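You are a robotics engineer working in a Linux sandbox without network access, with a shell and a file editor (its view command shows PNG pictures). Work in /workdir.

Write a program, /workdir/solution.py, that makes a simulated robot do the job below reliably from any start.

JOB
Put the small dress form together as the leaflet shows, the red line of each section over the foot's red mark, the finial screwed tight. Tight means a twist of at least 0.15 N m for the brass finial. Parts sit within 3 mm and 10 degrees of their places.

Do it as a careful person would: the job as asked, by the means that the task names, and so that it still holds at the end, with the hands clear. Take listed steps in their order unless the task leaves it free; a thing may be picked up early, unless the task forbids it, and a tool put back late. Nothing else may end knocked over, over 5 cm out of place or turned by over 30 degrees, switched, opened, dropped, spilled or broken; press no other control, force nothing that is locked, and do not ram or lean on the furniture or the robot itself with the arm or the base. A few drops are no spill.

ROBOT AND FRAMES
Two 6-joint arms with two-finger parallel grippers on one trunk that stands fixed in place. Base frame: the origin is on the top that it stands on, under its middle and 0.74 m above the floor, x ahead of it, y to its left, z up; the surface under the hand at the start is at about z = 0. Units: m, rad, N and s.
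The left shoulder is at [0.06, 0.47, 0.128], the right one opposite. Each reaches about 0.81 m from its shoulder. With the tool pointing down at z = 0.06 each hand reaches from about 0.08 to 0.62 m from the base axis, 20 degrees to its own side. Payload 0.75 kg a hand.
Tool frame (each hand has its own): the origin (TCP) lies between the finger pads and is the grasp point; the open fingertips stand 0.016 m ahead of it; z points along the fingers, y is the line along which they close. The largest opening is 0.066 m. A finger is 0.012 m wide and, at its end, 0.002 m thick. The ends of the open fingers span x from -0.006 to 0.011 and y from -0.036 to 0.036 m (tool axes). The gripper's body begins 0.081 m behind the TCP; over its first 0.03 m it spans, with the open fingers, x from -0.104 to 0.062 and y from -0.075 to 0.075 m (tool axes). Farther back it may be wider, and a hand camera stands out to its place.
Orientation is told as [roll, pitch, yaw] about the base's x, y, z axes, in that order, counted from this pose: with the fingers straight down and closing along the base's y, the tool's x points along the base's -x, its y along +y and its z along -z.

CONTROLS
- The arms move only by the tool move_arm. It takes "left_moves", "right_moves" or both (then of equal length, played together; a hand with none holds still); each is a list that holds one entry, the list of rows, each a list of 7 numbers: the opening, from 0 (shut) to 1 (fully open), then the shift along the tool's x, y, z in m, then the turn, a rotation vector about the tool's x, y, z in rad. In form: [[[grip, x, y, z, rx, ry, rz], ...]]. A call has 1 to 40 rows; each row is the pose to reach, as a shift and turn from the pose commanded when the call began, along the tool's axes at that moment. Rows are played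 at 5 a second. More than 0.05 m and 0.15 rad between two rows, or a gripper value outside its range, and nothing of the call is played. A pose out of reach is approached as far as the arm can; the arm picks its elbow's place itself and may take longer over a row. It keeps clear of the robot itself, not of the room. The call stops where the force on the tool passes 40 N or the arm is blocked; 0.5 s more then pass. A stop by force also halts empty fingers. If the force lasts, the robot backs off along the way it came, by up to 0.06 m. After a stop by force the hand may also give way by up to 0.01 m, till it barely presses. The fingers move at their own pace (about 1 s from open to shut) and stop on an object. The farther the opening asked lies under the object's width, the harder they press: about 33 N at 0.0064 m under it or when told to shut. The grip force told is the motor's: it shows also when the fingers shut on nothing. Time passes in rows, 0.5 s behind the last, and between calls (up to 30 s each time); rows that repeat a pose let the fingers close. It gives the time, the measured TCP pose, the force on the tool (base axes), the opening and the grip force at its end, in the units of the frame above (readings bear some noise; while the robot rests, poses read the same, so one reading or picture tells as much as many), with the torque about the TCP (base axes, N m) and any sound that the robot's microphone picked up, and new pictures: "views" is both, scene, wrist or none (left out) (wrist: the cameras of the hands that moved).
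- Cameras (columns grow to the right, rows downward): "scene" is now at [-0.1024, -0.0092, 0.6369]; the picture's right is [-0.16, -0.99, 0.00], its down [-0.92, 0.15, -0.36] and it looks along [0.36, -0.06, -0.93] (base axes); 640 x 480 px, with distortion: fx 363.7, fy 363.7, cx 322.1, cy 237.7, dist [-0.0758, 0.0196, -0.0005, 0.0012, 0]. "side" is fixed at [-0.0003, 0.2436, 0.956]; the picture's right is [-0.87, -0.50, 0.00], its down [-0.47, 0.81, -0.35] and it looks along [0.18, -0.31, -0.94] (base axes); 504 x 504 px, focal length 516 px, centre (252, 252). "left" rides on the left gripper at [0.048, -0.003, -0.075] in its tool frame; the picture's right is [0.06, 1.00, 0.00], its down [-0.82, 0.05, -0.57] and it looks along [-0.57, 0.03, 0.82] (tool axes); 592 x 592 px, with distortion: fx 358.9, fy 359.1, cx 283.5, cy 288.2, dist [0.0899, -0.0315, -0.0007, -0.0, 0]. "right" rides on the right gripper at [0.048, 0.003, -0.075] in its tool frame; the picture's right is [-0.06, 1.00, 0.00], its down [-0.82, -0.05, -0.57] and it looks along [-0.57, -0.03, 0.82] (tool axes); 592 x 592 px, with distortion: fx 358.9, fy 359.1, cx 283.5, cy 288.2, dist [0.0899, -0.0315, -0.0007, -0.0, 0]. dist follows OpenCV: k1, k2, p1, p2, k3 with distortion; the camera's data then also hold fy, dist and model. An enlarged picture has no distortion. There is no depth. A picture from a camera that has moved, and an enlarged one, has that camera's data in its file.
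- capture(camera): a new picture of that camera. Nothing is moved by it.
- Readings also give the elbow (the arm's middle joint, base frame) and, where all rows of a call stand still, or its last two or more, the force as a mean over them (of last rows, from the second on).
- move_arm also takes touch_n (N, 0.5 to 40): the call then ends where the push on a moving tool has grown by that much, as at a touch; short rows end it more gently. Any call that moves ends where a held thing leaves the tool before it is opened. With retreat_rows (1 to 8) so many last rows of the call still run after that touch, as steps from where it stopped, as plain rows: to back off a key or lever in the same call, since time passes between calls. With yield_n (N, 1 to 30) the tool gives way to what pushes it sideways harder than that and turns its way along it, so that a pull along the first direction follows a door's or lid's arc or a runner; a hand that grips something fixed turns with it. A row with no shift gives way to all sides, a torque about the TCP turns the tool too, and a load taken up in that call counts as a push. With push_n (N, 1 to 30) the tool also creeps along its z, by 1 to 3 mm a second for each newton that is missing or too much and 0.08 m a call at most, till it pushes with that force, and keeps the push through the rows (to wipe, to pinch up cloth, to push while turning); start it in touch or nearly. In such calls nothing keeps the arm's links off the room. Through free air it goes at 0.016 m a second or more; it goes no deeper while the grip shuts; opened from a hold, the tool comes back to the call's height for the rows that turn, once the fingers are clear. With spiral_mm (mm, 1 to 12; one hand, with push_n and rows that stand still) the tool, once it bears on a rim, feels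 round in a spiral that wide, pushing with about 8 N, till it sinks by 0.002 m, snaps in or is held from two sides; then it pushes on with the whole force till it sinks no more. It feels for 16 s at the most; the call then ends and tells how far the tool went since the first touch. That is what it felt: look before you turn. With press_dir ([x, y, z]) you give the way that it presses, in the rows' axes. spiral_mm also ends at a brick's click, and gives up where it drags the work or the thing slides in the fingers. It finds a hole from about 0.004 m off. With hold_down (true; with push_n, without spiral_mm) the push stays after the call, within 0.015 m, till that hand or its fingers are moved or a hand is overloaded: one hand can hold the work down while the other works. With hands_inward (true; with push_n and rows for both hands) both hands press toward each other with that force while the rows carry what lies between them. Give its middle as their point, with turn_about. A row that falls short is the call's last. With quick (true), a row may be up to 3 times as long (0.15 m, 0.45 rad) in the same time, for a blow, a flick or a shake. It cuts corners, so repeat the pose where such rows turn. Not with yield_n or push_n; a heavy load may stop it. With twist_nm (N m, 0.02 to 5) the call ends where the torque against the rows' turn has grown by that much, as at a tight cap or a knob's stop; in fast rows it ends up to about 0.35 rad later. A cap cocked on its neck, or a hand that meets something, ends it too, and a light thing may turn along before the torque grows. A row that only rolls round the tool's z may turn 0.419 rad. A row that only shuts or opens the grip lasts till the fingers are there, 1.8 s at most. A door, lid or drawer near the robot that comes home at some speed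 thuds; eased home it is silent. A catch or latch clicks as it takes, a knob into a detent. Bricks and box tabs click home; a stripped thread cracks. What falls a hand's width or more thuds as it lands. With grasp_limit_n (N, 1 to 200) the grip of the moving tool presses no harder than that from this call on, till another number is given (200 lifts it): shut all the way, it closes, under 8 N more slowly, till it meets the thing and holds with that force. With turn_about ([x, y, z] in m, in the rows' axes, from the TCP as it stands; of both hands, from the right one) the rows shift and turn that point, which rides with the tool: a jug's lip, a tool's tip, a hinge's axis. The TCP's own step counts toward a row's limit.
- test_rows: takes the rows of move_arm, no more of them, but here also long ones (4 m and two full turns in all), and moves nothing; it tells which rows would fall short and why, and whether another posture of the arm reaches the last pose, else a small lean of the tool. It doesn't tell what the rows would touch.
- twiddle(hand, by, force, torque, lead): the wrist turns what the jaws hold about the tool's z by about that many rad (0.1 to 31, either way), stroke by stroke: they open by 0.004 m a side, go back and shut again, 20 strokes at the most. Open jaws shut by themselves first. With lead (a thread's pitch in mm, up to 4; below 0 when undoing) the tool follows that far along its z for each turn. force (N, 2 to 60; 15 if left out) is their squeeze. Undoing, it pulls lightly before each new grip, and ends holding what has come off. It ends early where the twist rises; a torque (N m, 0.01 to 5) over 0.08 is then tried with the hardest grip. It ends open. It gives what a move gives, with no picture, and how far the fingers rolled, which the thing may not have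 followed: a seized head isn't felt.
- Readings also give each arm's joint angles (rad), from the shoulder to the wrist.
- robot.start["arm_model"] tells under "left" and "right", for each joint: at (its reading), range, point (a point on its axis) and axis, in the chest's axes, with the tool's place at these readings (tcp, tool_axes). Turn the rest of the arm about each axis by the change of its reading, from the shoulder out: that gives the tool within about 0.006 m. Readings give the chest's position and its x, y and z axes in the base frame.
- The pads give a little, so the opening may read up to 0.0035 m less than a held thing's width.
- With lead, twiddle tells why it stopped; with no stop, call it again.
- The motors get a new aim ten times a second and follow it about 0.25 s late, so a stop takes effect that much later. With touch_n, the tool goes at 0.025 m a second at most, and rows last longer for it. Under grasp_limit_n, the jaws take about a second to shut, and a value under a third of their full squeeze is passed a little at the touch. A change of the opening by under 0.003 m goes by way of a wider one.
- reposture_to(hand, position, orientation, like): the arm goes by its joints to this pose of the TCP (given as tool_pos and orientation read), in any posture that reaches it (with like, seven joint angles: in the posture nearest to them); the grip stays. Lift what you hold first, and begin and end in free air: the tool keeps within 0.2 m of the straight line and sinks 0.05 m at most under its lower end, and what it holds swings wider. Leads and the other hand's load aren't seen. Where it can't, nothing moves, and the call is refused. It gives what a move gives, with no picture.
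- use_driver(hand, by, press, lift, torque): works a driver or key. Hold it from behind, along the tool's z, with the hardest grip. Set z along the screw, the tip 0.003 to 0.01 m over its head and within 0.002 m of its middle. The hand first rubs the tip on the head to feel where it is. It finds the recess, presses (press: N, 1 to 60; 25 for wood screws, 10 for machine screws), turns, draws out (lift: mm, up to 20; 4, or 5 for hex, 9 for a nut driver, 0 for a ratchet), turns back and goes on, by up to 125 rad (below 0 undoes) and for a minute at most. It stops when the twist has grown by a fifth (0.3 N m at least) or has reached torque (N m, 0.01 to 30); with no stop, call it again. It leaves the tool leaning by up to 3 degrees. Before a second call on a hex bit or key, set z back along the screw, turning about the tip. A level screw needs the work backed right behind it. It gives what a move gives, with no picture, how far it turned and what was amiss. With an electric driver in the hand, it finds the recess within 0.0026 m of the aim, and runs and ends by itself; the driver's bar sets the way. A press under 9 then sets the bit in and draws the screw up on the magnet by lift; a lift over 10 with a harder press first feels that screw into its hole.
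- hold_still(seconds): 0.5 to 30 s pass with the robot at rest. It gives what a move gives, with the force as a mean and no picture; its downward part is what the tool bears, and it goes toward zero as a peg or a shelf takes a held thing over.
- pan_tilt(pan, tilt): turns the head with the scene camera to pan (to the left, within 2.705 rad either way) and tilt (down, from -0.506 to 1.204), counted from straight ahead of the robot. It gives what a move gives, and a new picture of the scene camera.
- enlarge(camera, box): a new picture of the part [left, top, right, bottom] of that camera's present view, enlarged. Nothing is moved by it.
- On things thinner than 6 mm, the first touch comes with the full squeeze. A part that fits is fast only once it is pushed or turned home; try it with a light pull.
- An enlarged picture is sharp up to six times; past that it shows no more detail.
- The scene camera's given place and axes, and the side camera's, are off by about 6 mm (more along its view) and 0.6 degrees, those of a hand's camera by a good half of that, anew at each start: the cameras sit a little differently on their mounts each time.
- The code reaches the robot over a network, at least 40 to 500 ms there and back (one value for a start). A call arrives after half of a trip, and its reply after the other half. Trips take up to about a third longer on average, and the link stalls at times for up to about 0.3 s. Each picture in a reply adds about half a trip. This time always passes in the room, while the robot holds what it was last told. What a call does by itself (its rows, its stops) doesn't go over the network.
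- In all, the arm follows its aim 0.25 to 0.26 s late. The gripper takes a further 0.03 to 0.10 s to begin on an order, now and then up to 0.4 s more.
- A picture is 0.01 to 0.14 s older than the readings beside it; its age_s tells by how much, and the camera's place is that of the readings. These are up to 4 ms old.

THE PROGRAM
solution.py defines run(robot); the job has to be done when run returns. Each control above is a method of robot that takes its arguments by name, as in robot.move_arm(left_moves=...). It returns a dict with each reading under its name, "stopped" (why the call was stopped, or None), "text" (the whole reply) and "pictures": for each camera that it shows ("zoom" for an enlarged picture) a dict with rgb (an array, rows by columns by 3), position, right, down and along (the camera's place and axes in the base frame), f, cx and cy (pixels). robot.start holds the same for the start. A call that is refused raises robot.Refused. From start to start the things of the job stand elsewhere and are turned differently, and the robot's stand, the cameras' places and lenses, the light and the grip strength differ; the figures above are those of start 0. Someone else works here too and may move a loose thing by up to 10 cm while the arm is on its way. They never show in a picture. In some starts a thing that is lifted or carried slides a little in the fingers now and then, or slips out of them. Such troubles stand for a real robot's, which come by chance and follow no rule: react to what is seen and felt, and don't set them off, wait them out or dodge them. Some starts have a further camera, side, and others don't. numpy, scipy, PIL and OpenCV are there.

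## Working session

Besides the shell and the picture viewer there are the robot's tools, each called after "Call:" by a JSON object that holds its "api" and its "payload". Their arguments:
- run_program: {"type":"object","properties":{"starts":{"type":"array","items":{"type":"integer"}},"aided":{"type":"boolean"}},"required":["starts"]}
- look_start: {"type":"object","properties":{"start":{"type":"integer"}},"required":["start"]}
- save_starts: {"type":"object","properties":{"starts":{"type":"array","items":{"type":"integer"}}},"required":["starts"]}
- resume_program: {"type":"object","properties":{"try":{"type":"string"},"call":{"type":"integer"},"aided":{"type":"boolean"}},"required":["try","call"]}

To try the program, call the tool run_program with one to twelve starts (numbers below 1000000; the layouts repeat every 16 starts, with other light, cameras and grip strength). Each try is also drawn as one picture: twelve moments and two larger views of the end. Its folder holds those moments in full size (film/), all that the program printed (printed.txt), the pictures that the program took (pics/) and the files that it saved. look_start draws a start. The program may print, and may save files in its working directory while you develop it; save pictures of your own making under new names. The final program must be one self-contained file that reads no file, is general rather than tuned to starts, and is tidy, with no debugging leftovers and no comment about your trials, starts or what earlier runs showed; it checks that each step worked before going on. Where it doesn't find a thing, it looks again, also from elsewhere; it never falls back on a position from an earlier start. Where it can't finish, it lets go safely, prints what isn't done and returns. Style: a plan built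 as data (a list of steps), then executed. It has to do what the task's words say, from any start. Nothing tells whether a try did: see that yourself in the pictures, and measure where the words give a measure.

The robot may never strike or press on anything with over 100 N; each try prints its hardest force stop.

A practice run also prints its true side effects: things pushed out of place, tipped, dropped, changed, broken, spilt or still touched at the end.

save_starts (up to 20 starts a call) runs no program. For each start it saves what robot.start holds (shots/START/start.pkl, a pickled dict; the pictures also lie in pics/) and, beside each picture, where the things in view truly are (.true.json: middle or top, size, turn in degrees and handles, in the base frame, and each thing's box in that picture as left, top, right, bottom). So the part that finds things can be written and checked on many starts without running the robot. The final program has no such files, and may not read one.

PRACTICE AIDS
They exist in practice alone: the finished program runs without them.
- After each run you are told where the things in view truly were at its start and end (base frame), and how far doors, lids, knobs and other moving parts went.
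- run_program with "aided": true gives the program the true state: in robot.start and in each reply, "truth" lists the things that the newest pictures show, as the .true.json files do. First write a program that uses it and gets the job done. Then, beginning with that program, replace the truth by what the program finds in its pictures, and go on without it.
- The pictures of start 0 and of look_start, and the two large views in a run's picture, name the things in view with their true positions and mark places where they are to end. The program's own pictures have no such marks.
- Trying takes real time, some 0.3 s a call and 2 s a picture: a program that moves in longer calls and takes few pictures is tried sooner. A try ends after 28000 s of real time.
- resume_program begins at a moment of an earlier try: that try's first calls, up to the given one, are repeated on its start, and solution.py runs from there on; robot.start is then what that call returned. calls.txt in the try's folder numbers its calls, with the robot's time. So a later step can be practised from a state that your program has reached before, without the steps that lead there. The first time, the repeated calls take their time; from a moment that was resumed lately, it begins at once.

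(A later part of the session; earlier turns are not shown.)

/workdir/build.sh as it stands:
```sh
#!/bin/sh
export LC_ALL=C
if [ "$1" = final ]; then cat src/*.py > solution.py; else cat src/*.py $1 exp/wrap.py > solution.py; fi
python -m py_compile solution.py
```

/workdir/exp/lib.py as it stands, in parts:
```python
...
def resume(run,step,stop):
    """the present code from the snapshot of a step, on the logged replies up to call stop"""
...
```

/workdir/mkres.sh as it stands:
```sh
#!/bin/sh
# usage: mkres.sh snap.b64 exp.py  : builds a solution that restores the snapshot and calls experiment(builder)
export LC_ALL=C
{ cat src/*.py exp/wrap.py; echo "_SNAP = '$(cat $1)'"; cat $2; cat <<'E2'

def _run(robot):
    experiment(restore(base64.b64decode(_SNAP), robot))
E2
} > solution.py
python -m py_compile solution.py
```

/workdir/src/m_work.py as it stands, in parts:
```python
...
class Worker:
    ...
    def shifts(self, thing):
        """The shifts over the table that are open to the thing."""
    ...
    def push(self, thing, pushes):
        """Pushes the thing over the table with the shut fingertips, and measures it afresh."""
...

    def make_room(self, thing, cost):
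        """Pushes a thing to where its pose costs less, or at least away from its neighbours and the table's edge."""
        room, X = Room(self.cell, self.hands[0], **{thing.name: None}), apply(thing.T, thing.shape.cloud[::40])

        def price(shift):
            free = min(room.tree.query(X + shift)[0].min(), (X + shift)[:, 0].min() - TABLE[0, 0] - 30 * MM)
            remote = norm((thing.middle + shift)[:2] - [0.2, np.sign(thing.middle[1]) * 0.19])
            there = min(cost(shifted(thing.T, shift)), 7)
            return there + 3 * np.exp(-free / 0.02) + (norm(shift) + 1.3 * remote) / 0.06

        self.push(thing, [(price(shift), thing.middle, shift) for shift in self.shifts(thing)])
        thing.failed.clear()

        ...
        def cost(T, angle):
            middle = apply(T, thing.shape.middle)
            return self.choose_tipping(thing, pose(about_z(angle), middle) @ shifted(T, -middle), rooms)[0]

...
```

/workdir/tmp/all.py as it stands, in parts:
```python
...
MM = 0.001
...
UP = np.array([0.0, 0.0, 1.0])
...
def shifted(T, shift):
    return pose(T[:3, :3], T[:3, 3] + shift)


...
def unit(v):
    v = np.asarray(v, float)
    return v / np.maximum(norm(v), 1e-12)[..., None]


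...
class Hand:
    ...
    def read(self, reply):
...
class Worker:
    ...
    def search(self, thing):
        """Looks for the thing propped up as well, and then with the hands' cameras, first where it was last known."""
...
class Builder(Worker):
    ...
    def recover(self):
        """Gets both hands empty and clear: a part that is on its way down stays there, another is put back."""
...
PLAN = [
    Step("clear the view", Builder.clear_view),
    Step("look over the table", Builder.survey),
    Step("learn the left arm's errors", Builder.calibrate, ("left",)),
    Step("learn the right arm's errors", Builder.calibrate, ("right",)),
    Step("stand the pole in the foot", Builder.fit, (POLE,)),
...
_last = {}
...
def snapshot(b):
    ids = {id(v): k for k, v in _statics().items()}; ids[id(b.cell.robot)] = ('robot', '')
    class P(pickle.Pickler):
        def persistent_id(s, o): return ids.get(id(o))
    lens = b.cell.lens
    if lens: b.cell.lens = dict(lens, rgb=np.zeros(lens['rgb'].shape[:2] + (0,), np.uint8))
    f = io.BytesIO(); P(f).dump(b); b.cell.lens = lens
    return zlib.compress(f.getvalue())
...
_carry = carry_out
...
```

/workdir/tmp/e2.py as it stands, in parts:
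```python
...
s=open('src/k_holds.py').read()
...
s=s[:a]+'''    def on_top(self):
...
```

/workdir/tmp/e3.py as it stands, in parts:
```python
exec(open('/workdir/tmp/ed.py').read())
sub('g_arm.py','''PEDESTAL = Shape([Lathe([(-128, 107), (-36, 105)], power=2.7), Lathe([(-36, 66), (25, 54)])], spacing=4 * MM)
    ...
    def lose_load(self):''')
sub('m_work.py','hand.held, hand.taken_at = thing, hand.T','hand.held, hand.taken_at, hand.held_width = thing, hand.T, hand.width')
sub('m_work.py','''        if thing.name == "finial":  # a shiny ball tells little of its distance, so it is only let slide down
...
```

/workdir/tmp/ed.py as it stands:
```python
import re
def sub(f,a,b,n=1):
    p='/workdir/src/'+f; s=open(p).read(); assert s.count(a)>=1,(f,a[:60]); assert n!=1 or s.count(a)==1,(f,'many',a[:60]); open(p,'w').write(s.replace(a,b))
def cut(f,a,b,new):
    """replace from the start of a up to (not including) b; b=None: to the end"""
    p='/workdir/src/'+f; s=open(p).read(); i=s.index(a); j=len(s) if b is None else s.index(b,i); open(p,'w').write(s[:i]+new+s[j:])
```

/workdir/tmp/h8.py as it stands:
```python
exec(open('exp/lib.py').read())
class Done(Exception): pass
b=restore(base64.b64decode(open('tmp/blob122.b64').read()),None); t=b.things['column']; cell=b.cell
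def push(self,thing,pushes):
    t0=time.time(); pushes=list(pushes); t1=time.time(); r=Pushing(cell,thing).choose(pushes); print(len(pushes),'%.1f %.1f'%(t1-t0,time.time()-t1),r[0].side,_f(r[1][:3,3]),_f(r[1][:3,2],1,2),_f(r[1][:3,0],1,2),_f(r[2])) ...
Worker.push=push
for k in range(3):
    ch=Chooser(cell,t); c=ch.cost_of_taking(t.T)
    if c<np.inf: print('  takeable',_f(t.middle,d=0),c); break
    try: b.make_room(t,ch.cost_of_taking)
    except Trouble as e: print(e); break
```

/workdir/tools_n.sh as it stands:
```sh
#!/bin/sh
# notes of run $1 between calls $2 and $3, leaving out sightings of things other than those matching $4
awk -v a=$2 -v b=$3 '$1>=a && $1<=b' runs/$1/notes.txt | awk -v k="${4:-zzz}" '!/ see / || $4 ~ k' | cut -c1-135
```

```bash
cd /workdir && cat src/j_cell.py
```

```text
# ---------------------------------------------------------------- the robot and what it knows of the table

class Cell:
    def __init__(self, robot):
        self.robot, self.belief, self.random = robot, Belief(), np.random.default_rng(0)
        self.things = {name: self.belief.add(Thing(name)) for name in LOOKS}
        self.foot, self.pole = self.things["foot"], self.things["pole"]
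        self.hands = [Hand(self, side) for side in ("left", "right")]
        self.head = self.belief.add(Frame(np.eye(4)))
        self.scene = self.belief.add(Camera(np.eye(4), self.head), np.r_[[7 * MM] * 3, [0.7 * DEG] * 3])
        self.lens, self.rests, self.clutter = None, None, np.zeros((0, 3))

    def call(self, control, **arguments):
        try:
            reply = getattr(self.robot, control)(**arguments)
        except self.robot.Refused as refusal:
            raise Trouble(f"{control} was refused: {refusal}") from refusal
        if "left_tool_pos" in reply:
            for hand in self.hands:
                hand.read(reply)
        return reply

    def found(self):
        return [thing for thing in self.things.values() if thing.found]

    def obstacles(self):
        """The things other than the boards, which count as floor."""
        return [thing for thing in self.found() if thing.looks is not BOARD]

    def riding_on(self, thing):
        """The thing and all that has been put on it."""
        return [thing] + [rider for other in self.found() if other.parent is thing for rider in self.riding_on(other)]

    def fixtures(self):
        """The shapes and poses of the robot's own posts and of the pole's rests."""
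        rests = [] if self.rests is None else [(RESTS, self.things["pole board"].T @ self.rests)]
        return [(MAST, np.eye(4)), *rests] + [(PEDESTAL, hand.base) for hand in self.hands]

    def floor(self, X, grown=0.0):
        """The height of the table or of a board under each point."""
        z = np.zeros(len(X))
        for board in self.found():
            if board.looks is BOARD:
                over = np.all(abs(apply(inverse(board.T), X)[:, :2]) < board.shape.box[1, :2] + grown, 1)
                z[over] = board.shape.height
        return z

    def flat_under(self, X):
        """The height of the floor under these points, or None if a board's edge runs there."""
        low, high = self.floor(X, -3 * MM).min(), self.floor(X, 3 * MM).max()
        return low if low == high else None

    def hiders(self, view, thing=None):
        things = [(t.shape, t.T, 0.7 * MM) for t in self.obstacles() if t is not thing]
        arms = [(shape, T, margin + 2 * MM) for hand in self.hands
                for shape, T, margin in hand.pieces(hand.q, hand.width)[-2 if view.camera is hand.camera else 0:]]
        return things + arms + [(shape, T, MM) for shape, T in self.fixtures()]

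    # pictures

    def aim_head(self):
        self.lens = self.call("pan_tilt", pan=0.0, tilt=1.1)["pictures"]["scene"]
        self.head.local = told_pose(self.lens)
        return View(self.lens, self.scene)

    def enlarged(self, corners):
        """The scene camera's picture between two corners, given as slopes to its axis."""
        bent = corners * (1 + self.lens["dist"][0] * np.sum(corners ** 2, 1))[:, None]
        box = bent * self.lens["f"] + [self.lens["cx"], self.lens["cy"]]
        size = np.array(self.lens["rgb"].shape[1::-1])
        box = np.clip(box + np.maximum(-box[0], 0) - np.maximum(box[1] - size, 0), 0, size)
        picture = self.call("enlarge", camera="scene", box=box.ravel().astype(int).tolist())["pictures"]["zoom"]
        self.head.local = told_pose(picture)
        return picture

    def overview(self, columns, rows):
        """The table as the scene camera shows it, put together from so many enlarged pictures."""
        u, v = np.linspace(-0.78, 0.78, columns + 1), np.linspace(-0.3, 0.48, rows + 1)
        tiles = [self.enlarged(np.array([[u[i] - 0.02, v[k] - 0.015], [u[i + 1] + 0.02, v[k + 1] + 0.015]]))
                 for k in range(rows) for i in range(columns)]
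        return View(stitched(tiles), self.scene)

    def close_up(self, *points):
        Y = apply(inverse(self.scene.T), np.array(points))
        slopes = Y[:, :2] / Y[:, 2:]
        half = np.array([4, 3]) * max(0.037, *((np.ptp(slopes, axis=0) + 0.16) / [8, 6]))
        return View(self.enlarged((slopes.min(0) + slopes.max(0)) / 2 + [-half, half]), self.scene)

    def capture(self, hand):
        return View(self.call("capture", camera=hand.side)["pictures"][hand.side], hand.camera)

    # what pictures tell

    def learn_cast(self, view):
        """Notes in what colour this picture's camera shows the bare table."""
        X = np.array(list(itertools.product(np.arange(0, 0.4, 0.015), np.arange(-0.33, 0.33, 0.015), [0])))
        X = X[(self.floor(X, 10 * MM) == 0) & view.inside(view.project(X))]
        X = X[in_sight(X, view.eye, self.hiders(view))]
        if len(X) > 60:
            view.camera.cast = np.median(view.sample(view.raw_shades, view.project(X)), 0)

    def measure(self, view, thing, hiders, starts, extra=0.0):
        """The best fit of the thing from these starts, if it is a likely one. The extra covariance allows it more."""
        shape, prior = thing.shape, thing.T
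        covariance, best = self.belief.covariance(thing, view.camera) + extra, None
        for T in starts:
            trace = view.trace(shape, T, hiders)
            if len(trace) >= 15:
                spot, extent = trace[:, 0].mean(0), norm(trace[:, 0].std(0))
                blur = (0.8 if thing.looks is BOARD else 0.25) * MM
                misfit = scatter(T, blur, blur / extent, T @ pose(None, spot))
                doubt = widest(covariance, T[:3, :3] @ spot)
                if doubt * view.scale(apply(T, spot)) > 2:
                    T, _ = view.slide(T, trace, min(3 * doubt, 0.1), 0.7 * MM + doubt / 12,
                                      patches(view, thing, T) if doubt > 8 * MM else ())
                fit = view.fit(shape, T, prior, covariance + misfit, hiders, (8, 5, 3, 2, 1.3, 1.3)[2 * (doubt < MM):])
                miss, soften = twist_between(prior, fit.T), np.linalg.inv(np.eye(6) + fit.weight @ misfit)
                likely = fit.count >= 15 and miss @ np.linalg.solve(covariance + misfit, miss) < 40
                if likely and fit.share > (best.share if best else 0.45):
                    best = Sighting(fit.T, soften @ fit.weight, soften @ fit.pull, fit.share, fit.count)
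        return best

    def sight(self, view, thing, upset=None, sunk=(0,)):
        """Measures the thing where it is believed to be. Tells whether it is there, or None if it isn't in sight.

        An upset, as the arguments of scatter, is how far it may be off after all. It counts if it fits clearly better,
        and is tried with the thing sunk by each of these depths.
        """
        T, hiders = thing.T, self.hiders(view, thing)
        best = self.measure(view, thing, hiders, [T])
        if upset and not (best and best.share > 0.8):
            _, tilts, about = upset
            steps = itertools.product(*(range(-2, 3) if tilt > 8 * DEG else [0] for tilt in tilts))
            starts = [shifted(about @ pose(turn(tilts * step)) @ inverse(about) @ T, -UP * depth)
                      for step in steps if norm(step) <= 2 for depth in sunk]
            other = self.measure(view, thing, hiders, starts, scatter(T, *upset))
            share, count = (best.share + 0.08, 0.7 * best.count) if best else (0.5, 0)
            if other and other.share > share and other.count > count:
                best = other
                self.belief.loosen(thing, *upset)
        if not best:
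            shown, whole = (len(view.trace(thing.shape, T, some)) for some in (hiders, ()))
            return False if view.inside(view.project(thing.middle)) and shown > max(15, 0.4 * whole) else None
        self.belief.fuse(thing, view.camera, best.T, best.weight, best.pull)
        if len(thing.shape.red):
            self.check_front(view, thing, hiders)
        return True

    def check_front(self, view, thing, hiders):
        """Adds up the evidence for the side that the red line is on, and turns the thing round if it is against."""
        ahead, behind = (red_vote(view, thing.shape, T, hiders) for T in (thing.T, thing.T @ HALF_TURN))
        thing.front = min(thing.front + ahead - behind, 100)
        if thing.front < -10 and not any(other.parent is thing for other in self.things.values()):
            thing.local, thing.front = thing.local @ HALF_TURN, -thing.front
            self.belief.fade(thing, 0)
            self.belief.loosen(thing, 4 * MM, 4 * DEG, pose(None, thing.middle))
            self.sight(view, thing)

    def look(self, view, things):
        """Measures all these things that the picture shows, and returns those that are missing from it."""
        return [thing for thing in things if thing.name != "leaflet" and self.sight(view, thing) is False]

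    def place(self, view, thing, T):
        """Starts afresh with the thing lying where the picture shows it."""
        self.belief.put(thing, T)
        self.belief.loosen(thing, 20 * MM, 10 * DEG, pose(None, thing.middle))
        covariance = self.belief.covariance(thing, view.camera)
        fit = view.fit(thing.shape, T, T, covariance, self.hiders(view, thing), (2, 1.3))
        misfit = scatter(T, *((0.01, 0.1) if thing.name == "leaflet" else (0.5 * MM, 2 * DEG)), T)
        self.belief.fuse(thing, view.camera, fit.T, np.linalg.solve(np.eye(6) + fit.weight @ misfit, fit.weight))
        thing.found = True

    def even_floor(self, thing):
        """The height of the floor if the thing stands upright where that is even, else None."""
        T, cloud = thing.T, thing.shape.cloud
        if angle_between(T[:3, 2], UP) < 15 * DEG:
            return 0.0 if thing.name in FLAT else self.flat_under(apply(T, cloud[cloud[:, 2] < MM]))

    def leaning(self, thing):
        """The upset of a thing that may lean on a board's edge in another way than is believed."""
        tilt = 11 if self.even_floor(thing) is None else 2
        return 3 * MM, np.array([tilt, tilt, 8]) * DEG, pose(None, thing.middle)

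    def ground(self, *things):
        """Takes in that loose things rest on the floor, and that those which stand where it is even stand level."""
        for thing in sorted(things, key=lambda thing: thing.name not in FLAT):
            if thing.found and thing.parent is None and thing is not self.pole:
                T, X, z = thing.T, apply(thing.T, thing.shape.cloud), self.even_floor(thing)
                if z is not None:
                    self.belief.pin(thing, None, pose(swing(T[:3, 2], UP) @ T[:3, :3], [*T[:2, 3], z]),
                                    [1, 1, 0.3 * MM], [0.3 * DEG, 0.3 * DEG, 10], pose(None, T[:3, 3]))
                else:
                    self.belief.pin(thing, None, shifted(T, -UP * (X[:, 2] - self.floor(X)).min()),
                                    [1, 1, 4 * MM], 10, pose(None, thing.middle))

    def slack(self, view):
        """The covariance that the camera's error adds to a pose."""
        covariance = self.belief.covariance(view.camera)
        return lambda T: lever(T[:3, 3] - view.eye) @ covariance @ lever(T[:3, 3] - view.eye).T

    def drawn(self, view, thing, T):
        """Tells whether what looks like the thing in this pose is rather one of the leaflet's drawings."""
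        leaflet, X = self.things["leaflet"], apply(T, thing.shape.sample(100))
        return leaflet.found and in_sight(X, view.eye, [(leaflet.shape, leaflet.T, 8 * MM)]).mean() < 0.7

    def options(self, view, thing):
        """Likeness, pose and middle of the thing wherever it may be and no other thing is."""
        if thing not in view.maps:
            view.maps[thing] = [(score, T, apply(T, thing.shape.middle))
                                for score, T in candidates(view, thing, self.hiders(view, thing), self.slack(view))
                                if not self.drawn(view, thing, T)]
        taken = [other.middle for other in self.found() if other.looks is thing.looks]
        return [option for option in view.maps[thing] if all(norm((option[2] - at)[:2]) > 22 * MM for at in taken)]

    def best_option(self, view, thing):
        """The likeliest pose that leaves the lost things which look like this one their own places."""
        rivals = [self.options(view, other) for other in self.things.values()
                  if other.looks is thing.looks and other is not thing and not other.found]

        def merit(option):
            left = [[score for score, _, at in rival if norm((at - option[2])[:2]) > 22 * MM] for rival in rivals]
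            return option[0] + sum(max([0.45, *scores]) for scores in left)

        return max(self.options(view, thing), key=merit, default=(0.0, None))[:2]

    def find(self, view, thing):
        """Searches the picture for the thing; a small or doubtful one is looked at again from close up."""
        thing.found, thing.front = False, 0.0
        score, T = self.best_option(view, thing)
        if score > 0.3 and view.camera is self.scene and thing.name not in (*FLAT, "pole"):
            if score < 0.8 or not len(thing.shape.red):
                middle = apply(T, thing.shape.middle)
                view = self.close_up(middle)
                near = [option[:2] for option in self.options(view, thing) if norm((option[2] - middle)[:2]) < 30 * MM]
                score, T = max([refined(view, thing, T, self.hiders(view, thing), self.slack(view)), *near],
                               key=lambda option: option[0])
        if score > (0.25 if thing.name == "leaflet" else 0.5):
            self.place(view, thing, T)
            if score < 0.8 and thing.name not in (*FLAT, "pole"):
                self.sight(view, thing, self.leaning(thing))

    def agreement(self, view, things):
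        """How well the edges and red lines of these things show where they are believed to be."""
        scores, weights = [], []
        for thing in things:
            T, hiders = thing.T, self.hiders(view, thing)
            fit = view.fit(thing.shape, T, T, scatter(T, 2 * MM, 2 * DEG, T), hiders, (3, 1.3))
            red = red_vote(view, thing.shape, fit.T, hiders) if len(thing.shape.red) else 0.0
            scores.append(fit.share + 0.15 * np.tanh(red / 10))
            weights.append(min(fit.count, 80) + 1)
        return np.average(scores, weights=weights)

    def find_stand(self, view):
        """Searches the picture for the foot, in the turn that suits all that is on it best. Tells if it is found."""
        foot, stack, before = self.foot, self.riding_on(self.foot), self.foot.local
        near = [option for option in candidates(view, foot, (), self.slack(view))
                if norm((option[1] - before)[:2, 3]) < 0.15]
        place, turned = max(near, key=lambda option: option[0], default=(0, before))[1][:3, 3], [(0.5, before)]
        for angle in np.arange(36) * 10 * DEG:
            foot.local = pose(about_z(angle), place)
            turned.append((self.agreement(view, stack), foot.local))
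        foot.local = max(turned, key=lambda option: option[0])[1]
        self.belief.loosen(foot, np.array([4, 4, 0.1]) * MM, np.array([0.1, 0.1, 5]) * DEG, foot.T)
        return foot not in self.look(view, stack)

    def find_clutter(self, view):
        """Notes large coloured patches that are none of the things, as heaps to keep off."""
        step = 8 * MM
        grid = np.stack(np.meshgrid(np.arange(0, 0.66, step), np.arange(-0.66, 0.66, step), [0.01]), -1)[:, :, 0]
        pixels = view.project(grid)
        coloured = (norm(view.sample(view.shades, pixels)[..., 1:]) > 0.25) & view.inside(pixels)
        coloured &= self.floor(grid.reshape(-1, 3), 15 * MM).reshape(coloured.shape) == 0
        heaps = cv2.morphologyEx(coloured.astype(np.uint8), cv2.MORPH_OPEN, np.ones((9, 9), np.uint8))
        near = cv2.dilate(heaps, np.ones((11, 11), np.uint8))
        spots = grid[(near > 0) & coloured]
        spots = spots[in_sight(spots, view.eye, self.hiders(view))]
        self.clutter = np.vstack([spots + UP * rise for rise in (0, 0.015, 0.03)])
```

```bash
cd /workdir && export LC_ALL=C OMP_NUM_THREADS=1 && python - <<'E'
exec(open('/workdir/tmp/ed.py').read())
sub('m_work.py','''        self.push(thing, [(price(shift), thing.middle, shift) for shift in self.shifts(thing)])
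''','''        self.push(thing, [(cost + 3 * abs(side), thing.middle + np.cross(UP, unit(shift)) * side * 7 * MM, shift)
                          for shift in self.shifts(thing) for cost in [price(shift)] for side in (0, 1, -1)])
''')
sub('m_work.py','''    def make_room(self, thing, cost):''','''    def make_room(self, thing, cost_at):''')
sub('m_work.py','''there = min(cost(shifted(thing.T, shift)), 7)''','''there = min(cost_at(shifted(thing.T, shift)), 7)''')
E
./build.sh; python tmp/h8.py
```

```text
174 0.0 24.1 right (63.4 18.3 19.1) (-0.68 0.18 -0.71) (0.26 0.97 -0.00) (-30.0 52.0 0.0)
  takeable (4 98 15) 1.3581299244134812
```

```bash
cd /workdir && export LC_ALL=C OMP_NUM_THREADS=1 && ls -t tmp/x*.py | head -3; cat $(ls -t tmp/x*.py | head -1); cat exp/blob.py; cat exp/replay.py; ./tools_n.sh 037_start122 80 100 column
```

```text
tmp/x.py
def experiment(b):
    _ot=Pushing.on_top
    Pushing.on_top=lambda self:((c,T) for c,T in _ot(self) if c>=3)
    t=b.things['plate']; b.locate(PLATE)
    for k in range(2):
        try:
            ch=Chooser(b.cell,t); b.make_room(t,ch.cost_of_taking); b.locate(PLATE); print(_f(t.middle))
        except Trouble as e: print(e); b.recover()
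import pickle,base64,sys
L=pickle.load(open('runs/%s/log.pkl'%sys.argv[1],'rb')); n,blob=L['snaps'][int(sys.argv[2])]
open('tmp/blob.b64','w').write(base64.b64encode(blob).decode()); print('call',n)
# usage: R=replay('runs/xxx',stop=N)  -> runs the present source on the logged replies up to call N; builder in _last['builder']
import sys,glob,json,pickle,os; sys.path.insert(0,'/workdir')
_src=''.join(open(f).read() for f in sorted(glob.glob('/workdir/src/*.py')))
if os.environ.get('OLD'): _src=open(os.environ['OLD']+'/solution.py').read()
else: _src+=(open(os.environ['EXTRA']).read() if os.environ.get('EXTRA') else '')+open('/workdir/exp/wrap.py').read()
open('/workdir/tmp/all.py','w').write(_src); exec(compile(_src,'/workdir/tmp/all.py','exec'))
exec('from tools_m'+open('/workdir/exp/dev.py').read().split('from tools_m')[1])
class Stop(BaseException): pass
class Replay:
    class Refused(Exception): pass
    def __init__(s,d,stop):
        s.d,s.stop,s.n=d,stop,0; s.log=pickle.load(open(d+'/log.pkl','rb')); s.files=sorted(glob.glob(d+'/pics/[0-9]*.png')); s.start=s.fill(s.log['start'],0)
    def fill(s,r,n):
        for c,p in r.get('pictures',{}).items(): f=next(f for f in s.files if f.endswith(c+'.png')); s.files.remove(f); p['rgb']=cv2.imread(f)[:,:,::-1].copy(); s.last=f
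        return r
    def __getattr__(s,name):
        def call(**k):
            if s.n>=min(s.stop,len(s.log['replies'])): raise Stop
            nm,kk,r=s.log['replies'][s.n]; s.n+=1
            if nm!=name or k.keys()!=kk.keys(): print('DIVERGED at',s.n,nm,name); raise Stop
            if 'refused' in r: s.skipped=s.__dict__.get('skipped',0)+1; raise s.Refused(r['refused'])
            return s.fill(r,s.n-s.__dict__.get('skipped',0))
        return call
VIEWS=[]
_spy(View,'__init__',after=lambda c,r,v,*a:(VIEWS.append(v),VIEWS.__delitem__(slice(0,-4))))
def replay(d,stop=10**6):
    try: run(Replay(d,stop))
    except Stop: pass
    return _last['builder']
def overlay(b,view,s=1):
    c=b.cell; im=None
    for t in c.found(): im=draw(view,[(t.shape,t.T)],c.hiders(view,t),s,im=im)
    return im
 80    see hand column True 0.75 n139 d1.9 first 0.75 (-0.0 -0.6 0.7)(-0.1 -0.0 0.0)
 80 SLIDE_ON right column 503s
 80 BRING_OVER right column  503s
 81 move_arm STOPPED stopped in row 22 (right hand): the held thing left the tool; the commanded pose is now the measured one
 81 TROUBLE the right hand was stopped in row 22 (right hand): the held thing left the tool; the commanded pose is now the measured one
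 81 RECOVER 514s
 81 LET_GO right 514s
 82   grip right 66.0 -> 65.5
 83   move right 1 to (226 -49 389) err (2.5 4.6 -9.7)(-0.6 1.0 -0.4) F (-1 1 0)
 84   move right 1 to (326 -469 275) err (-3.9 0.9 -3.2)(-0.8 0.5 -0.3) F (-2 0 0)
 85 FIT column 528s
 85 CHECK_TABLE 528s
 93    cand column 0.53
 94    see scene column True 0.68 n129 d3.0 first 0.64 (0.0 0.0 -0.1)(-0.5 0.3 0.0)
 94   find column True (34 46 15) tilt 89
 94 FETCH column 548s
 94 BRING_WITHIN_REACH column 548s
 94   awkward column 0.06
 94 STAND_UP column 548s
 94  choose NONE
 94 MAKE_ROOM column  583s
 94 PUSH column  622s
 94 TROUBLE the column can't be pushed to a better place
 94 RECOVER 640s
 94 FIT column 640s
 94 CHECK_TABLE 640s
 96    see scene column True 0.60 n36 d1.9 (-0.1 -0.1 -0.2)(-1.1 0.7 -0.3)
 96 FETCH column 668s
 96 BRING_WITHIN_REACH column 668s
 96   awkward column 0.06
 96 STAND_UP column 669s
 96  choose NONE
 96 MAKE_ROOM column  691s
 96 PUSH column  707s
 96 TROUBLE the column can't be pushed to a better place
 96 RECOVER 716s
 96 FIT column 716s
 96 CHECK_TABLE 716s
 98    see scene column True 0.52 n36 d1.8 (-0.0 -0.0 -0.3)(-0.6 0.4 -0.2)
 98 FETCH column 745s
 98 BRING_WITHIN_REACH column 745s
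 98   awkward column 0.06
 98 STAND_UP column 746s
 98  choose NONE
 98 MAKE_ROOM column  767s
 98 PUSH column  787s
 98 TROUBLE the column can't be pushed to a better place
 98 RECOVER 795s
 98 FIT column 795s
 98 CHECK_TABLE 795s
100    see scene column True 0.53 n37 d1.8 (-0.0 -0.0 -0.0)(-0.2 0.1 -0.1)
100 FETCH column 828s
100 BRING_WITHIN_REACH column 828s
100   awkward column 0.06
100 STAND_UP column 828s
100  choose NONE
100 MAKE_ROOM column  840s
100 PUSH column  852s
100 TROUBLE the column can't be pushed to a better place
100 RECOVER 857s
100 FIT column 857s
100 CHECK_TABLE 857s
```

```bash
cd /workdir && ./tools_n.sh 037_start120 215 275 bust
```

```text
215   move left 2 to (330 471 277) err (0.4 1.1 -0.8)(0.1 0.0 0.0) F (1 -0 0)
216   height waist (-0.1 0.1 0.5)(-0.3 -0.2 -1.2)
216 FIT bust 1252s
216 CHECK_TABLE 1252s
218    see scene bust True 0.88 n109 d0.3 (0.0 0.0 -0.0)(0.0 0.0 0.0)
218 FETCH bust 1256s
218 BRING_WITHIN_REACH bust 1256s
218   awkward bust 0.26
218 STAND_UP bust 1256s
218  choose bust left angle 45 (-1.4 -4.2 27.4) direct
218 PICK  bust  1257s
218 APPROACH  bust 1257s
219   grip left 66.0 -> 65.7
220   move left 1 to (243 215 75) err (-0.8 -0.7 0.5)(0.1 -0.0 0.3) F (-0 1 0)
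221    see hand bust True 0.89 n189 d0.5 (0.3 0.0 0.1)(-0.0 0.0 0.0)
222   move left 1 to (205 212 36) err (0.3 0.9 0.6)(-0.0 -0.1 -0.0) F (-2 2 -1)
223   move left 1 to (205 211 35) err (0.2 -0.3 -0.6)(0.1 0.1 0.1) F (2 -2 -1)
224   grip left 0.0 -> 52.8
225   move left 1 to (205 212 74) err (-0.1 0.5 -0.8)(0.0 0.2 -0.1) F (1 -0 -1)
226    see hand bust True 0.91 n152 d1.9 (0.1 0.4 0.0)(-0.5 0.4 -1.1)
226 SLIDE_ON left bust 1287s
226 BRING_OVER left bust  1287s
227   move left 2 to (186 -58 334) err (-2.9 1.1 3.7)(-0.3 0.2 -0.1) F (-2 0 1)
227 LINE_UP left bust 1304s
228    see hand bust True 0.55 n34 d1.1 first 0.05 (1.1 6.8 12.8)(23.2 2.1 -1.5)
229    see scene bust False 0.13 n188 d1.7 (0.6 0.5 -1.7)(1.9 -2.7 5.6)
231   move left 1 to (186 -75 307) err (-2.7 -1.2 -1.8)(0.1 0.5 -0.2) F (-2 0 -0)
232   move left 1 to (186 -75 307) err (-2.4 -1.2 -1.5)(0.2 0.2 -0.0) F (-1 -1 0)
232 LINE_UP left bust 1328s
233    see hand bust None 0.41 n65 d2.0 first 0.35 (0.2 -5.3 -12.4)(9.1 -1.8 -0.1)
233 TROUBLE the bust isn't seen in the fingers
233 RECOVER 1330s
233 PUT_BACK left 1330s
234 move_arm STOPPED stopped in row 22 (left hand): the held thing left the tool; the commanded pose is now the measured one
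234 TROUBLE the left hand was stopped in row 22 (left hand): the held thing left the tool; the commanded pose is now the measured one
234 LET_GO left 1346s
235   grip left 66.0 -> 66.0
236   move left 1 to (279 126 205) err (1.4 -1.8 8.0)(-1.1 -0.9 0.5) F (1 0 -1)
237   move left 1 to (326 472 278) err (-3.5 2.4 0.5)(-1.4 -1.2 0.3) F (0 -1 -0)
238 FIT bust 1361s
238 CHECK_TABLE 1361s
246    cand bust 0.51
247   find bust False (261 105 171) tilt 38
247 SEARCH bust 1389s
253    cand bust 0.51
254   find bust False (261 105 171) tilt 38
255   move left 1 to (205 197 146) err (1.3 0.7 -1.5)(0.3 -0.0 0.2) F (0 0 -1)
256    cast (5.06 0.00 0.05)
256    cand bust 0.74
256    see hand bust True 0.88 n106 d1.4 (0.0 -0.0 -0.0)(-0.0 -0.0 -0.0)
256   find bust True (258 153 32) tilt 114
257   move left 1 to (330 469 279) err (0.3 -1.0 1.2)(-0.0 -0.4 -0.2) F (1 -0 1)
257 FETCH bust 1471s
257 BRING_WITHIN_REACH bust 1471s
257   awkward bust 0.26
257 STAND_UP bust 1471s
257 HELP_UP bust 1471s
257 MAKE_ROOM bust  1472s
257 PUSH bust  1484s
257   push left (225.5 105.3 28.6) (0.7 0.2 -0.7) (40.0 69.3 0.0)
258   grip left 0.0 -> 0.0
260   move left 2 to (188 96 69) err (0.3 1.0 1.1)(-0.2 0.1 0.2) F (0 2 -1)
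261    see hand bust True 0.85 n101 d0.8 (0.0 -0.4 -0.7)(0.9 -2.0 0.9)
262   move left 1 to (227 104 27) err (0.5 -0.1 0.7)(-0.1 -0.2 0.0) F (0 3 -0)
263   move left 1 to (270 180 25) err (-0.2 -1.0 -1.0)(-0.1 0.1 0.0) F (-0 -0 -1)
264   move left 1 to (272 182 26) err (1.2 0.3 -0.5)(-0.0 0.1 0.2) F (0 1 -1)
265   move left 1 to (241 170 51) err (-0.4 0.7 -1.5)(0.3 0.0 0.1) F (-0 2 -1)
267   move left 2 to (329 470 279) err (-0.5 0.3 0.8)(0.2 -0.2 0.0) F (1 0 0)
268   grip left 66.0 -> 66.0
268 CHECK_TABLE 1544s
```

```bash
cd /workdir && export LC_ALL=C OMP_NUM_THREADS=1 && cat > tmp/h4.py <<'E'
import sys
exec(open('exp/lib.py').read())
b=resume(sys.argv[1],int(sys.argv[2]),int(sys.argv[3]))
print(_last['R'].n, [(t.name,t.found) for t in b.things.values() if not t.found],[h.held for h in b.hands])
open(sys.argv[4],'w').write(base64.b64encode(snapshot(b)).decode())
E
OLD=runs/037_start120 python tmp/h4.py 037_start120 8 237 tmp/blob120.b64
cat > tmp/x.py <<'E'
def experiment(b):
    _carry(b,PLAN[8])
E
./mkres.sh tmp/blob120.b64 tmp/x.py; grep -n "^ *23[5-9]" runs/037_start120/calls.txt | cut -c1-150
```

```text
Trying to slide on the bust section: the bust isn't seen in the fingers.
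237 [('bust', False)] [None, None]
235:235 719.0 s move_arm
236:236 722.0 s move_arm
237:237 729.3 s move_arm
238:238 730.3 s reposture_to
239:239 730.6 s enlarge
```

```bash
cd /workdir && export LC_ALL=C OMP_NUM_THREADS=1 && cat > tmp/x.py <<'E'
def experiment(b):
    b.recover()
    _carry(b,PLAN[8])
E
./mkres.sh tmp/blob120.b64 tmp/x.py
```

```text
(no output)
```

Call:
{"api": "resume_program", "payload": {"try": "037_start120", "call": 237}}

```text
start 120: the program ran to its end; ended at 2510 s after 525 calls; force stops 0; side effects: none; picture: runs/040_start120/film.png
truly, at the start (base frame, m): iron foot middle [0.188, -0.06, 0.02], turned -90.0 degrees; square pole middle [0.124, -0.331, 0.028], turned 78.0 degrees; wooden column middle [0.277, -0.051, 0.018], turned 1.0 degrees; hip section middle [0.071, 0.33, 0.025], turned -18.0 degrees; waist section middle [0.027, 0.17, 0.029], turned 22.0 degrees; bust section middle [0.197, 0.211, 0.044], turned -173.0 degrees; neck piece middle [0.232, 0.034, 0.01], turned -175.0 degrees; neck plate middle [0.179, 0.081, 0.013], turned -169.0 degrees; brass finial middle [0.016, -0.109, 0.015], turned 9.0 degrees; yellow t-shirt middle [0.372, -0.544, 0.009], its own corners (two of the hem, then the upper outer ends) [[0.438, -0.423, 0.002], [0.431, -0.425, 0.016], [0.509, -0.525, 0.009], [0.518, -0.535, 0.01]], the middle of its top edge [0.276, -0.447, 0.023], 32% lying open; dress form leaflet middle [0.449, -0.095, 0.133], turned -93.0 degrees; section board middle [0.162, 0.171, 0.004], turned -87.0 degrees; pink scarf middle [0.395, 0.408, 0.018], its own corners [[0.434, 0.383, 0.001], [0.495, 0.49, 0.001], [0.3, 0.501, 0.001], [0.266, 0.341, 0.001]], 37% lying open; pole board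 middle [0.138, -0.273, 0.011], turned -102.0 degrees
truly, at the end (base frame, m): iron foot middle [0.19, -0.059, 0.02], turned -91.0 degrees; square pole middle [0.19, -0.06, 0.146], turned 179.0 degrees; wooden column middle [0.191, -0.06, 0.062], turned -1.0 degrees; hip section middle [0.192, -0.059, 0.105], turned -91.0 degrees; waist section middle [0.19, -0.059, 0.151], turned -91.0 degrees; bust section middle [0.292, -0.112, 0.023], turned 179.0 degrees; neck piece middle [0.232, 0.034, 0.01], turned -175.0 degrees; neck plate middle [0.179, 0.078, 0.013], turned -170.0 degrees; brass finial middle [0.016, -0.109, 0.015], turned 9.0 degrees; pink scarf middle [0.395, 0.408, 0.018], its own corners [[0.434, 0.383, 0.001], [0.495, 0.49, 0.001], [0.3, 0.501, 0.001], [0.266, 0.341, 0.001]], 37% lying open; yellow t-shirt middle [0.372, -0.544, 0.009], its own corners (two of the hem, then the upper outer ends) [[0.438, -0.423, 0.002], [0.431, -0.425, 0.016], [0.509, -0.525, 0.009], [0.518, -0.535, 0.01]], the middle of its top edge [0.276, -0.447, 0.023], 32% lying open; pole board middle [0.138, -0.273, 0.011], turned -102.0 degrees; section board middle [0.163, 0.169, 0.004], turned -88.0 degrees; dress form leaflet middle [0.449, -0.095, 0.133], turned -93.0 degrees
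Trying to slide on the bust section: the bust doesn't stand up.
Trying to slide on the bust section: the bust doesn't stand up.
Trying to slide on the bust section: the bust doesn't stand up.
Trying to slide on the bust section: the bust can't be pushed to a better place.
Trying to slide on the bust section: the bust can't be pushed to a better place.
Trying to slide on the bust section: the bust can't be pushed to a better place.
Trying to slide on the bust section: the bust can't be pushed to a better place.
Trying to slide on the bust section: the bust can't be pushed to a better place.
Trying to slide on the bust section: the bust can't be pushed to a better place.
Trying to slide on the bust section: the bust can't be pushed to a better place.
Trying to slide on the bust section: the bust can't be pushed to a better place.
Trying to slide on the bust section: the bust can't be pushed to a better place.
calls 525 real 3307s cpu 609s troubles 12
```

```bash
cd /workdir; grep -E "find bust|TIP|SPIN|MAKE_ROOM|push |TROUBLE|STOPPED|SOUND" runs/040_start120/notes.txt | cut -c1-130 | head -120
```

```text
 10   find bust False (261 105 171) tilt 38
 16   find bust True (258 152 32) tilt 113
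 19 SPIN bust  895s
 19   push left (193.1 163.0 28.5) (0.7 0.1 -0.7) (31.6 5.3 0.0)
 36   find bust True (285 146 32) tilt 113
 39 SPIN bust  957s
 39   push left (225.1 173.6 28.3) (0.7 -0.1 -0.7) (31.8 -3.1 0.0)
 57   find bust True (318 134 27) tilt 120
 60 SPIN bust  1038s
 60   push left (381.4 150.3 18.9) (-0.6 -0.4 -0.7) (-31.6 5.2 0.0)
 80   find bust True (305 125 36) tilt 114
 83 SPIN bust  1139s
 83   push left (321.2 176.0 20.1) (0.1 -0.7 -0.7) (5.2 -31.6 0.0)
100   find bust True (320 89 30) tilt 94
106 SPIN bust  1234s
106   push left (326.6 144.6 19.9) (-0.0 -0.7 -0.7) (3.2 -9.5 0.0)
123   find bust True (320 82 30) tilt 94
129 SPIN bust  1314s
129   push left (327.7 136.6 20.7) (-0.0 -0.7 -0.7) (3.0 -9.5 0.0)
148   find bust True (318 75 30) tilt 96
154 TROUBLE the bust doesn't stand up
156 SPIN bust  1401s
156   push left (331.3 130.3 20.1) (-0.1 -0.7 -0.7) (2.3 -9.7 0.0)
173   find bust True (314 68 29) tilt 94
179 TIP left bust   1487s
197   find bust True (318 50 25) tilt 113
200 MAKE_ROOM bust  1578s
200   push left (318.8 105.1 21.3) (-0.0 -0.7 -0.7) (-0.0 -15.0 0.0)
217   find bust True (316 37 25) tilt 113
220 MAKE_ROOM bust  1673s
220   push left (317.2 91.2 21.3) (-0.0 -0.7 -0.7) (-0.0 -15.0 0.0)
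237   find bust True (315 23 25) tilt 114
240 MAKE_ROOM bust  1781s
240   push left (315.4 73.1 24.5) (-0.0 -0.4 -0.9) (-0.0 -15.0 0.0)
257   find bust True (316 3 25) tilt 113
260 MAKE_ROOM bust  1891s
260   push left (316.5 52.6 24.3) (-0.0 -0.4 -0.9) (-0.0 -15.0 0.0)
279   find bust True (316 -17 25) tilt 113
285 TROUBLE the bust doesn't stand up
287 MAKE_ROOM bust  2023s
287   push left (330.3 31.4 24.0) (-0.1 -0.4 -0.9) (-20.7 -77.3 0.0)
306   find bust True (291 -97 29) tilt 113
309 MAKE_ROOM bust  2148s
309   push left (294.2 -48.5 24.2) (-0.0 -0.4 -0.9) (-0.0 -15.0 0.0)
327   find bust True (295 -119 24) tilt 114
333 MAKE_ROOM bust  2259s
333   push right (295.3 -174.3 20.7) (0.0 0.7 -0.7) (0.0 15.0 0.0)
353   find bust True (296 -102 22) tilt 114
356 MAKE_ROOM bust  2401s
356   push left (294.7 -52.1 24.2) (-0.0 -0.4 -0.9) (-0.0 -15.0 0.0)
373   find bust True (293 -121 28) tilt 113
379 MAKE_ROOM bust  2540s
379   push right (294.9 -177.0 20.7) (0.0 0.7 -0.7) (0.0 15.0 0.0)
398   find bust True (295 -104 26) tilt 114
404 MAKE_ROOM bust  2695s
404   push right (296.4 -55.0 23.9) (-0.0 -0.4 -0.9) (-0.0 -15.0 0.0)
423   find bust True (297 -123 25) tilt 113
429 TROUBLE the bust doesn't stand up
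431 MAKE_ROOM bust  2836s
431   push right (297.4 -178.0 20.7) (0.0 0.7 -0.7) (0.0 15.0 0.0)
449   find bust True (297 -105 27) tilt 114
455 MAKE_ROOM bust  2991s
455   push right (298.9 -160.4 20.6) (0.0 0.7 -0.7) (0.0 15.0 0.0)
474   find bust False (299 -90 24) tilt 113
480   find bust False (299 -90 24) tilt 113
482   find bust True (299 -88 24) tilt 113
489 MAKE_ROOM bust  3176s
489   push left (312.9 -38.2 23.7) (-0.1 -0.4 -0.9) (-3.9 -14.5 0.0)
509   find bust True (312 -109 8) tilt 91
509 MAKE_ROOM bust  3277s
509 TROUBLE the bust can't be pushed to a better place
511 MAKE_ROOM bust  3282s
511 TROUBLE the bust can't be pushed to a better place
513 MAKE_ROOM bust  3286s
513 TROUBLE the bust can't be pushed to a better place
515 MAKE_ROOM bust  3289s
515 TROUBLE the bust can't be pushed to a better place
517 MAKE_ROOM bust  3293s
517 TROUBLE the bust can't be pushed to a better place
519 MAKE_ROOM bust  3296s
519 TROUBLE the bust can't be pushed to a better place
521 MAKE_ROOM bust  3300s
521 TROUBLE the bust can't be pushed to a better place
523 MAKE_ROOM bust  3303s
523 TROUBLE the bust can't be pushed to a better place
525 MAKE_ROOM bust  3307s
525 TROUBLE the bust can't be pushed to a better place
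```

View /workdir/runs/040_start120/film.png

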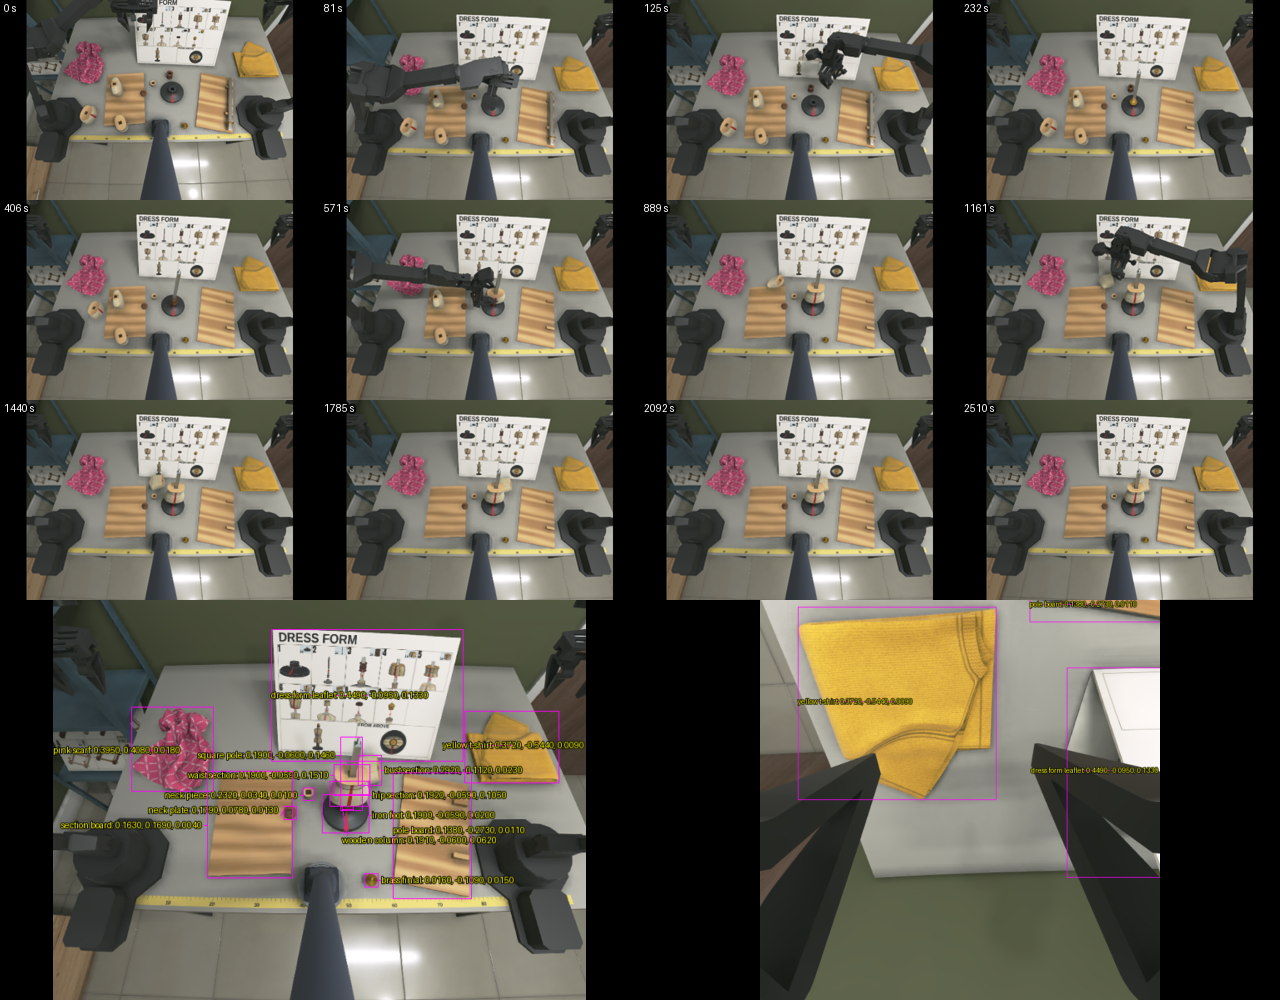

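```bash
cd /workdir && python - <<'E'
import glob,re,os
for d in sorted(glob.glob('runs/0[23][0-9]_*')):
    p=d+'/notes.txt'
    if not os.path.exists(p): continue
    L=open(p).read().split('\n')
    if not any('CLEAR_VIEW' in l for l in L[:3]): continue
    ev=[];part=None
    for i,l in enumerate(L):
        m=re.search(r' (FIT|SCREW_ON) (\w+)',l)
        if m: part=m.group(2)
        if 'TROUBLE' in l and ('left the tool' in l or 'slipped' in l or "isn't seen in" in l):
            nxt=next((x for x in L[i:] if re.search('find %s True'%part,x)),'')
            ev.append('%s@%s%s %s'%(part,l.split()[0],'(unseen)' if 'seen' in l else '',' '.join(nxt.split()[4:])))
    done='put together' in open(d+'/printed.txt').read()
    print(d[5:],'ok' if done else 'FAIL',' | '.join(ev))
E
```

```text
020_start37 FAIL 
020_start52 ok hip@106(unseen) (224 153 35) tilt 0 | finial@327 (409 -179 18) tilt 90
020_start53 FAIL 
020_start61 FAIL waist@149 (108 131 30) tilt 0
033_start100 ok 
033_start101 ok 
033_start102 ok 
033_start103 ok waist@183 (249 176 30) tilt 0
033_start104 FAIL 
033_start105 ok 
033_start106 ok 
033_start107 ok 
033_start96 ok 
033_start97 ok 
033_start98 ok 
033_start99 ok 
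034_start102 FAIL 
034_start104 ok waist@170 (33 174 31) tilt 0
034_start108 ok 
034_start109 FAIL 
034_start110 ok 
034_start111 ok 
034_start112 ok finial@285 (98 -117 18) tilt 140
034_start113 ok 
034_start114 ok 
034_start115 ok 
034_start116 ok finial@283 (63 -182 30) tilt 75
034_start117 ok 
037_start118 ok 
037_start119 ok hip@126 (244 176 35) tilt 0 | waist@200 (250 176 30) tilt 0
037_start120 FAIL hip@149 (375 165 26) tilt 1 | bust@233(unseen) (258 153 32) tilt 114 | bust@234 (258 153 32) tilt 114
037_start121 ok 
037_start122 FAIL column@81 (34 46 15) tilt 89
037_start123 ok 
037_start124 ok 
037_start125 ok 
037_start126 ok 
037_start127 ok 
037_start128 ok 
037_start129 ok bust@209(unseen) (132 215 44) tilt 0
```

```bash
cd /workdir && ./tools_n.sh 040_start120 179 197 bust; cat tmp/v1.py; grep -l "TIP " runs/*/notes.txt | while read f; do echo $f; grep -E "TIP |find (bust|hip|waist) True" $f | grep -B1 -A1 "TIP " | cut -c1-80; done
```

```text
179   move right 1 to (329 -469 277) err (-0.6 1.2 -0.8)(0.0 -0.1 -0.1) F (-1 0 1)
179 HELP_UP bust 1487s
179 TIP left bust   1487s
180   grip left 66.0 -> 66.0
181   move left 1 to (306 157 74) err (0.2 1.3 -0.8)(0.2 -0.1 0.1) F (-0 1 -0)
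182    see hand bust True 0.77 n223 d0.7 first 0.76 (0.2 0.5 -0.5)(-0.0 -0.3 -0.1)
183   move left 1 to (312 107 48) err (0.5 -0.5 1.7)(-0.1 -0.1 0.2) F (-0 -1 0)
184   move left 1 to (312 107 47) err (0.6 -0.3 1.2)(-0.4 0.3 0.3) F (1 -0 3)
185   move left 1 to (311 107 47) err (0.3 -0.4 1.2)(-0.3 0.1 0.1) F (-1 1 5)
186   move left 1 to (321 26 64) err (0.5 1.8 -2.7)(0.3 -0.2 -0.1) F (1 1 0)
187   grip left 66.0 -> 66.0
188   move left 1 to (319 58 107) err (2.2 1.0 -2.3)(0.3 0.0 0.1) F (0 0 -1)
189   move left 1 to (330 470 278) err (0.5 -0.2 0.4)(0.1 -0.1 -0.0) F (1 1 0)
189 CHECK_TABLE 1530s
197    cand bust 0.93
197   find bust True (318 50 25) tilt 113
exec(open('exp/lib.py').read())
import sys
run=sys.argv[1]; P=pics(run); ims=[]
for n in map(int,sys.argv[2:]):
    im=cv2.imread(P[n]); im=cv2.resize(im,(int(im.shape[1]*430/im.shape[0]),430)); cv2.putText(im,str(n),(5,20),0,0.7,(0,0,255),2); ims.append(im)
rows=[ims[i:i+3] for i in range(0,len(ims),3)]; W=max(sum(i.shape[1] for i in r) for r in rows)
cv2.imwrite('tmp/v.png',np.vstack([np.pad(np.hstack(r),((0,0),(0,W-sum(i.shape[1] for i in r)),(0,0))) for r in rows]))
runs/020_start37/notes.txt
134   find hip True (371 -17 26) tilt 0
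221 TIP bust 768s
240   find bust True (247 70 27) tilt 88
243 TIP bust 911s
256 TIP bust 985s
270 TIP bust 1054s
283 TIP bust 1117s
300 TIP bust 1182s
313 TIP bust 1239s
327 TIP bust 1287s
341 TIP bust 1334s
361   find bust True (95 59 27) tilt 88
365 TIP bust 1437s
382 TIP bust 1503s
395 TIP bust 1554s
397 TIP bust 1607s
399 TIP bust 1669s
401 TIP bust 1719s
403 TIP bust 1771s
405 TIP bust 1831s
407 TIP bust 1878s
409 TIP bust 1923s
411 TIP bust 1967s
413 TIP bust 2010s
runs/020_start53/notes.txt
 11   find waist True (62 208 22) tilt 0
196 TIP bust 640s
216   find bust True (247 73 28) tilt 88
219 TIP bust 771s
232 TIP bust 840s
246 TIP bust 912s
261 TIP bust 976s
277 TIP bust 1028s
292 TIP bust 1082s
305 TIP bust 1131s
318 TIP bust 1181s
326 TIP bust 1247s
334 TIP bust 1306s
342 TIP bust 1358s
362 TIP bust 1442s
364 TIP bust 1487s
366 TIP bust 1537s
368 TIP bust 1586s
370 TIP bust 1646s
372 TIP bust 1703s
374 TIP bust 1756s
376 TIP bust 1807s
runs/021_start53/notes.txt
  0 TIP bust 116s
 18   find bust True (198 120 37) tilt 88
runs/025_start53/notes.txt
  0 TIP bust 0s
 18   find bust True (171 54 35) tilt 0
runs/027_start53/notes.txt
  2 TIP left bust   3s
 20   find bust True (172 58 36) tilt 0
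 42 TIP left bust   122s
 61   find bust True (346 220 27) tilt 89
 66 TIP left bust   194s
 85   find bust True (364 255 27) tilt 101
--
148   find bust True (389 294 27) tilt 89
151 TIP left bust   470s
169   find bust True (432 350 37) tilt 0
188 TIP left bust   595s
209   find bust True (330 224 28) tilt 89
214 TIP left bust   669s
230   find bust True (346 237 24) tilt 99
233 TIP left bust   738s
253   find bust True (357 245 25) tilt 114
runs/033_start101/notes.txt
199   find waist True (208 196 30) tilt 0
230 TIP left bust   1326s
248   find bust True (164 50 36) tilt 0
runs/034_start102/notes.txt
293   find waist True (210 -168 34) tilt 89
296 TIP right waist   1409s
314   find waist True (200 -175 30) tilt 0
runs/034_start117/notes.txt
 11   find waist True (49 209 34) tilt 0
201 TIP left bust   943s
218   find bust True (166 53 35) tilt 0
runs/040_start120/notes.txt
173   find bust True (314 68 29) tilt 94
179 TIP left bust   1487s
197   find bust True (318 50 25) tilt 113
```

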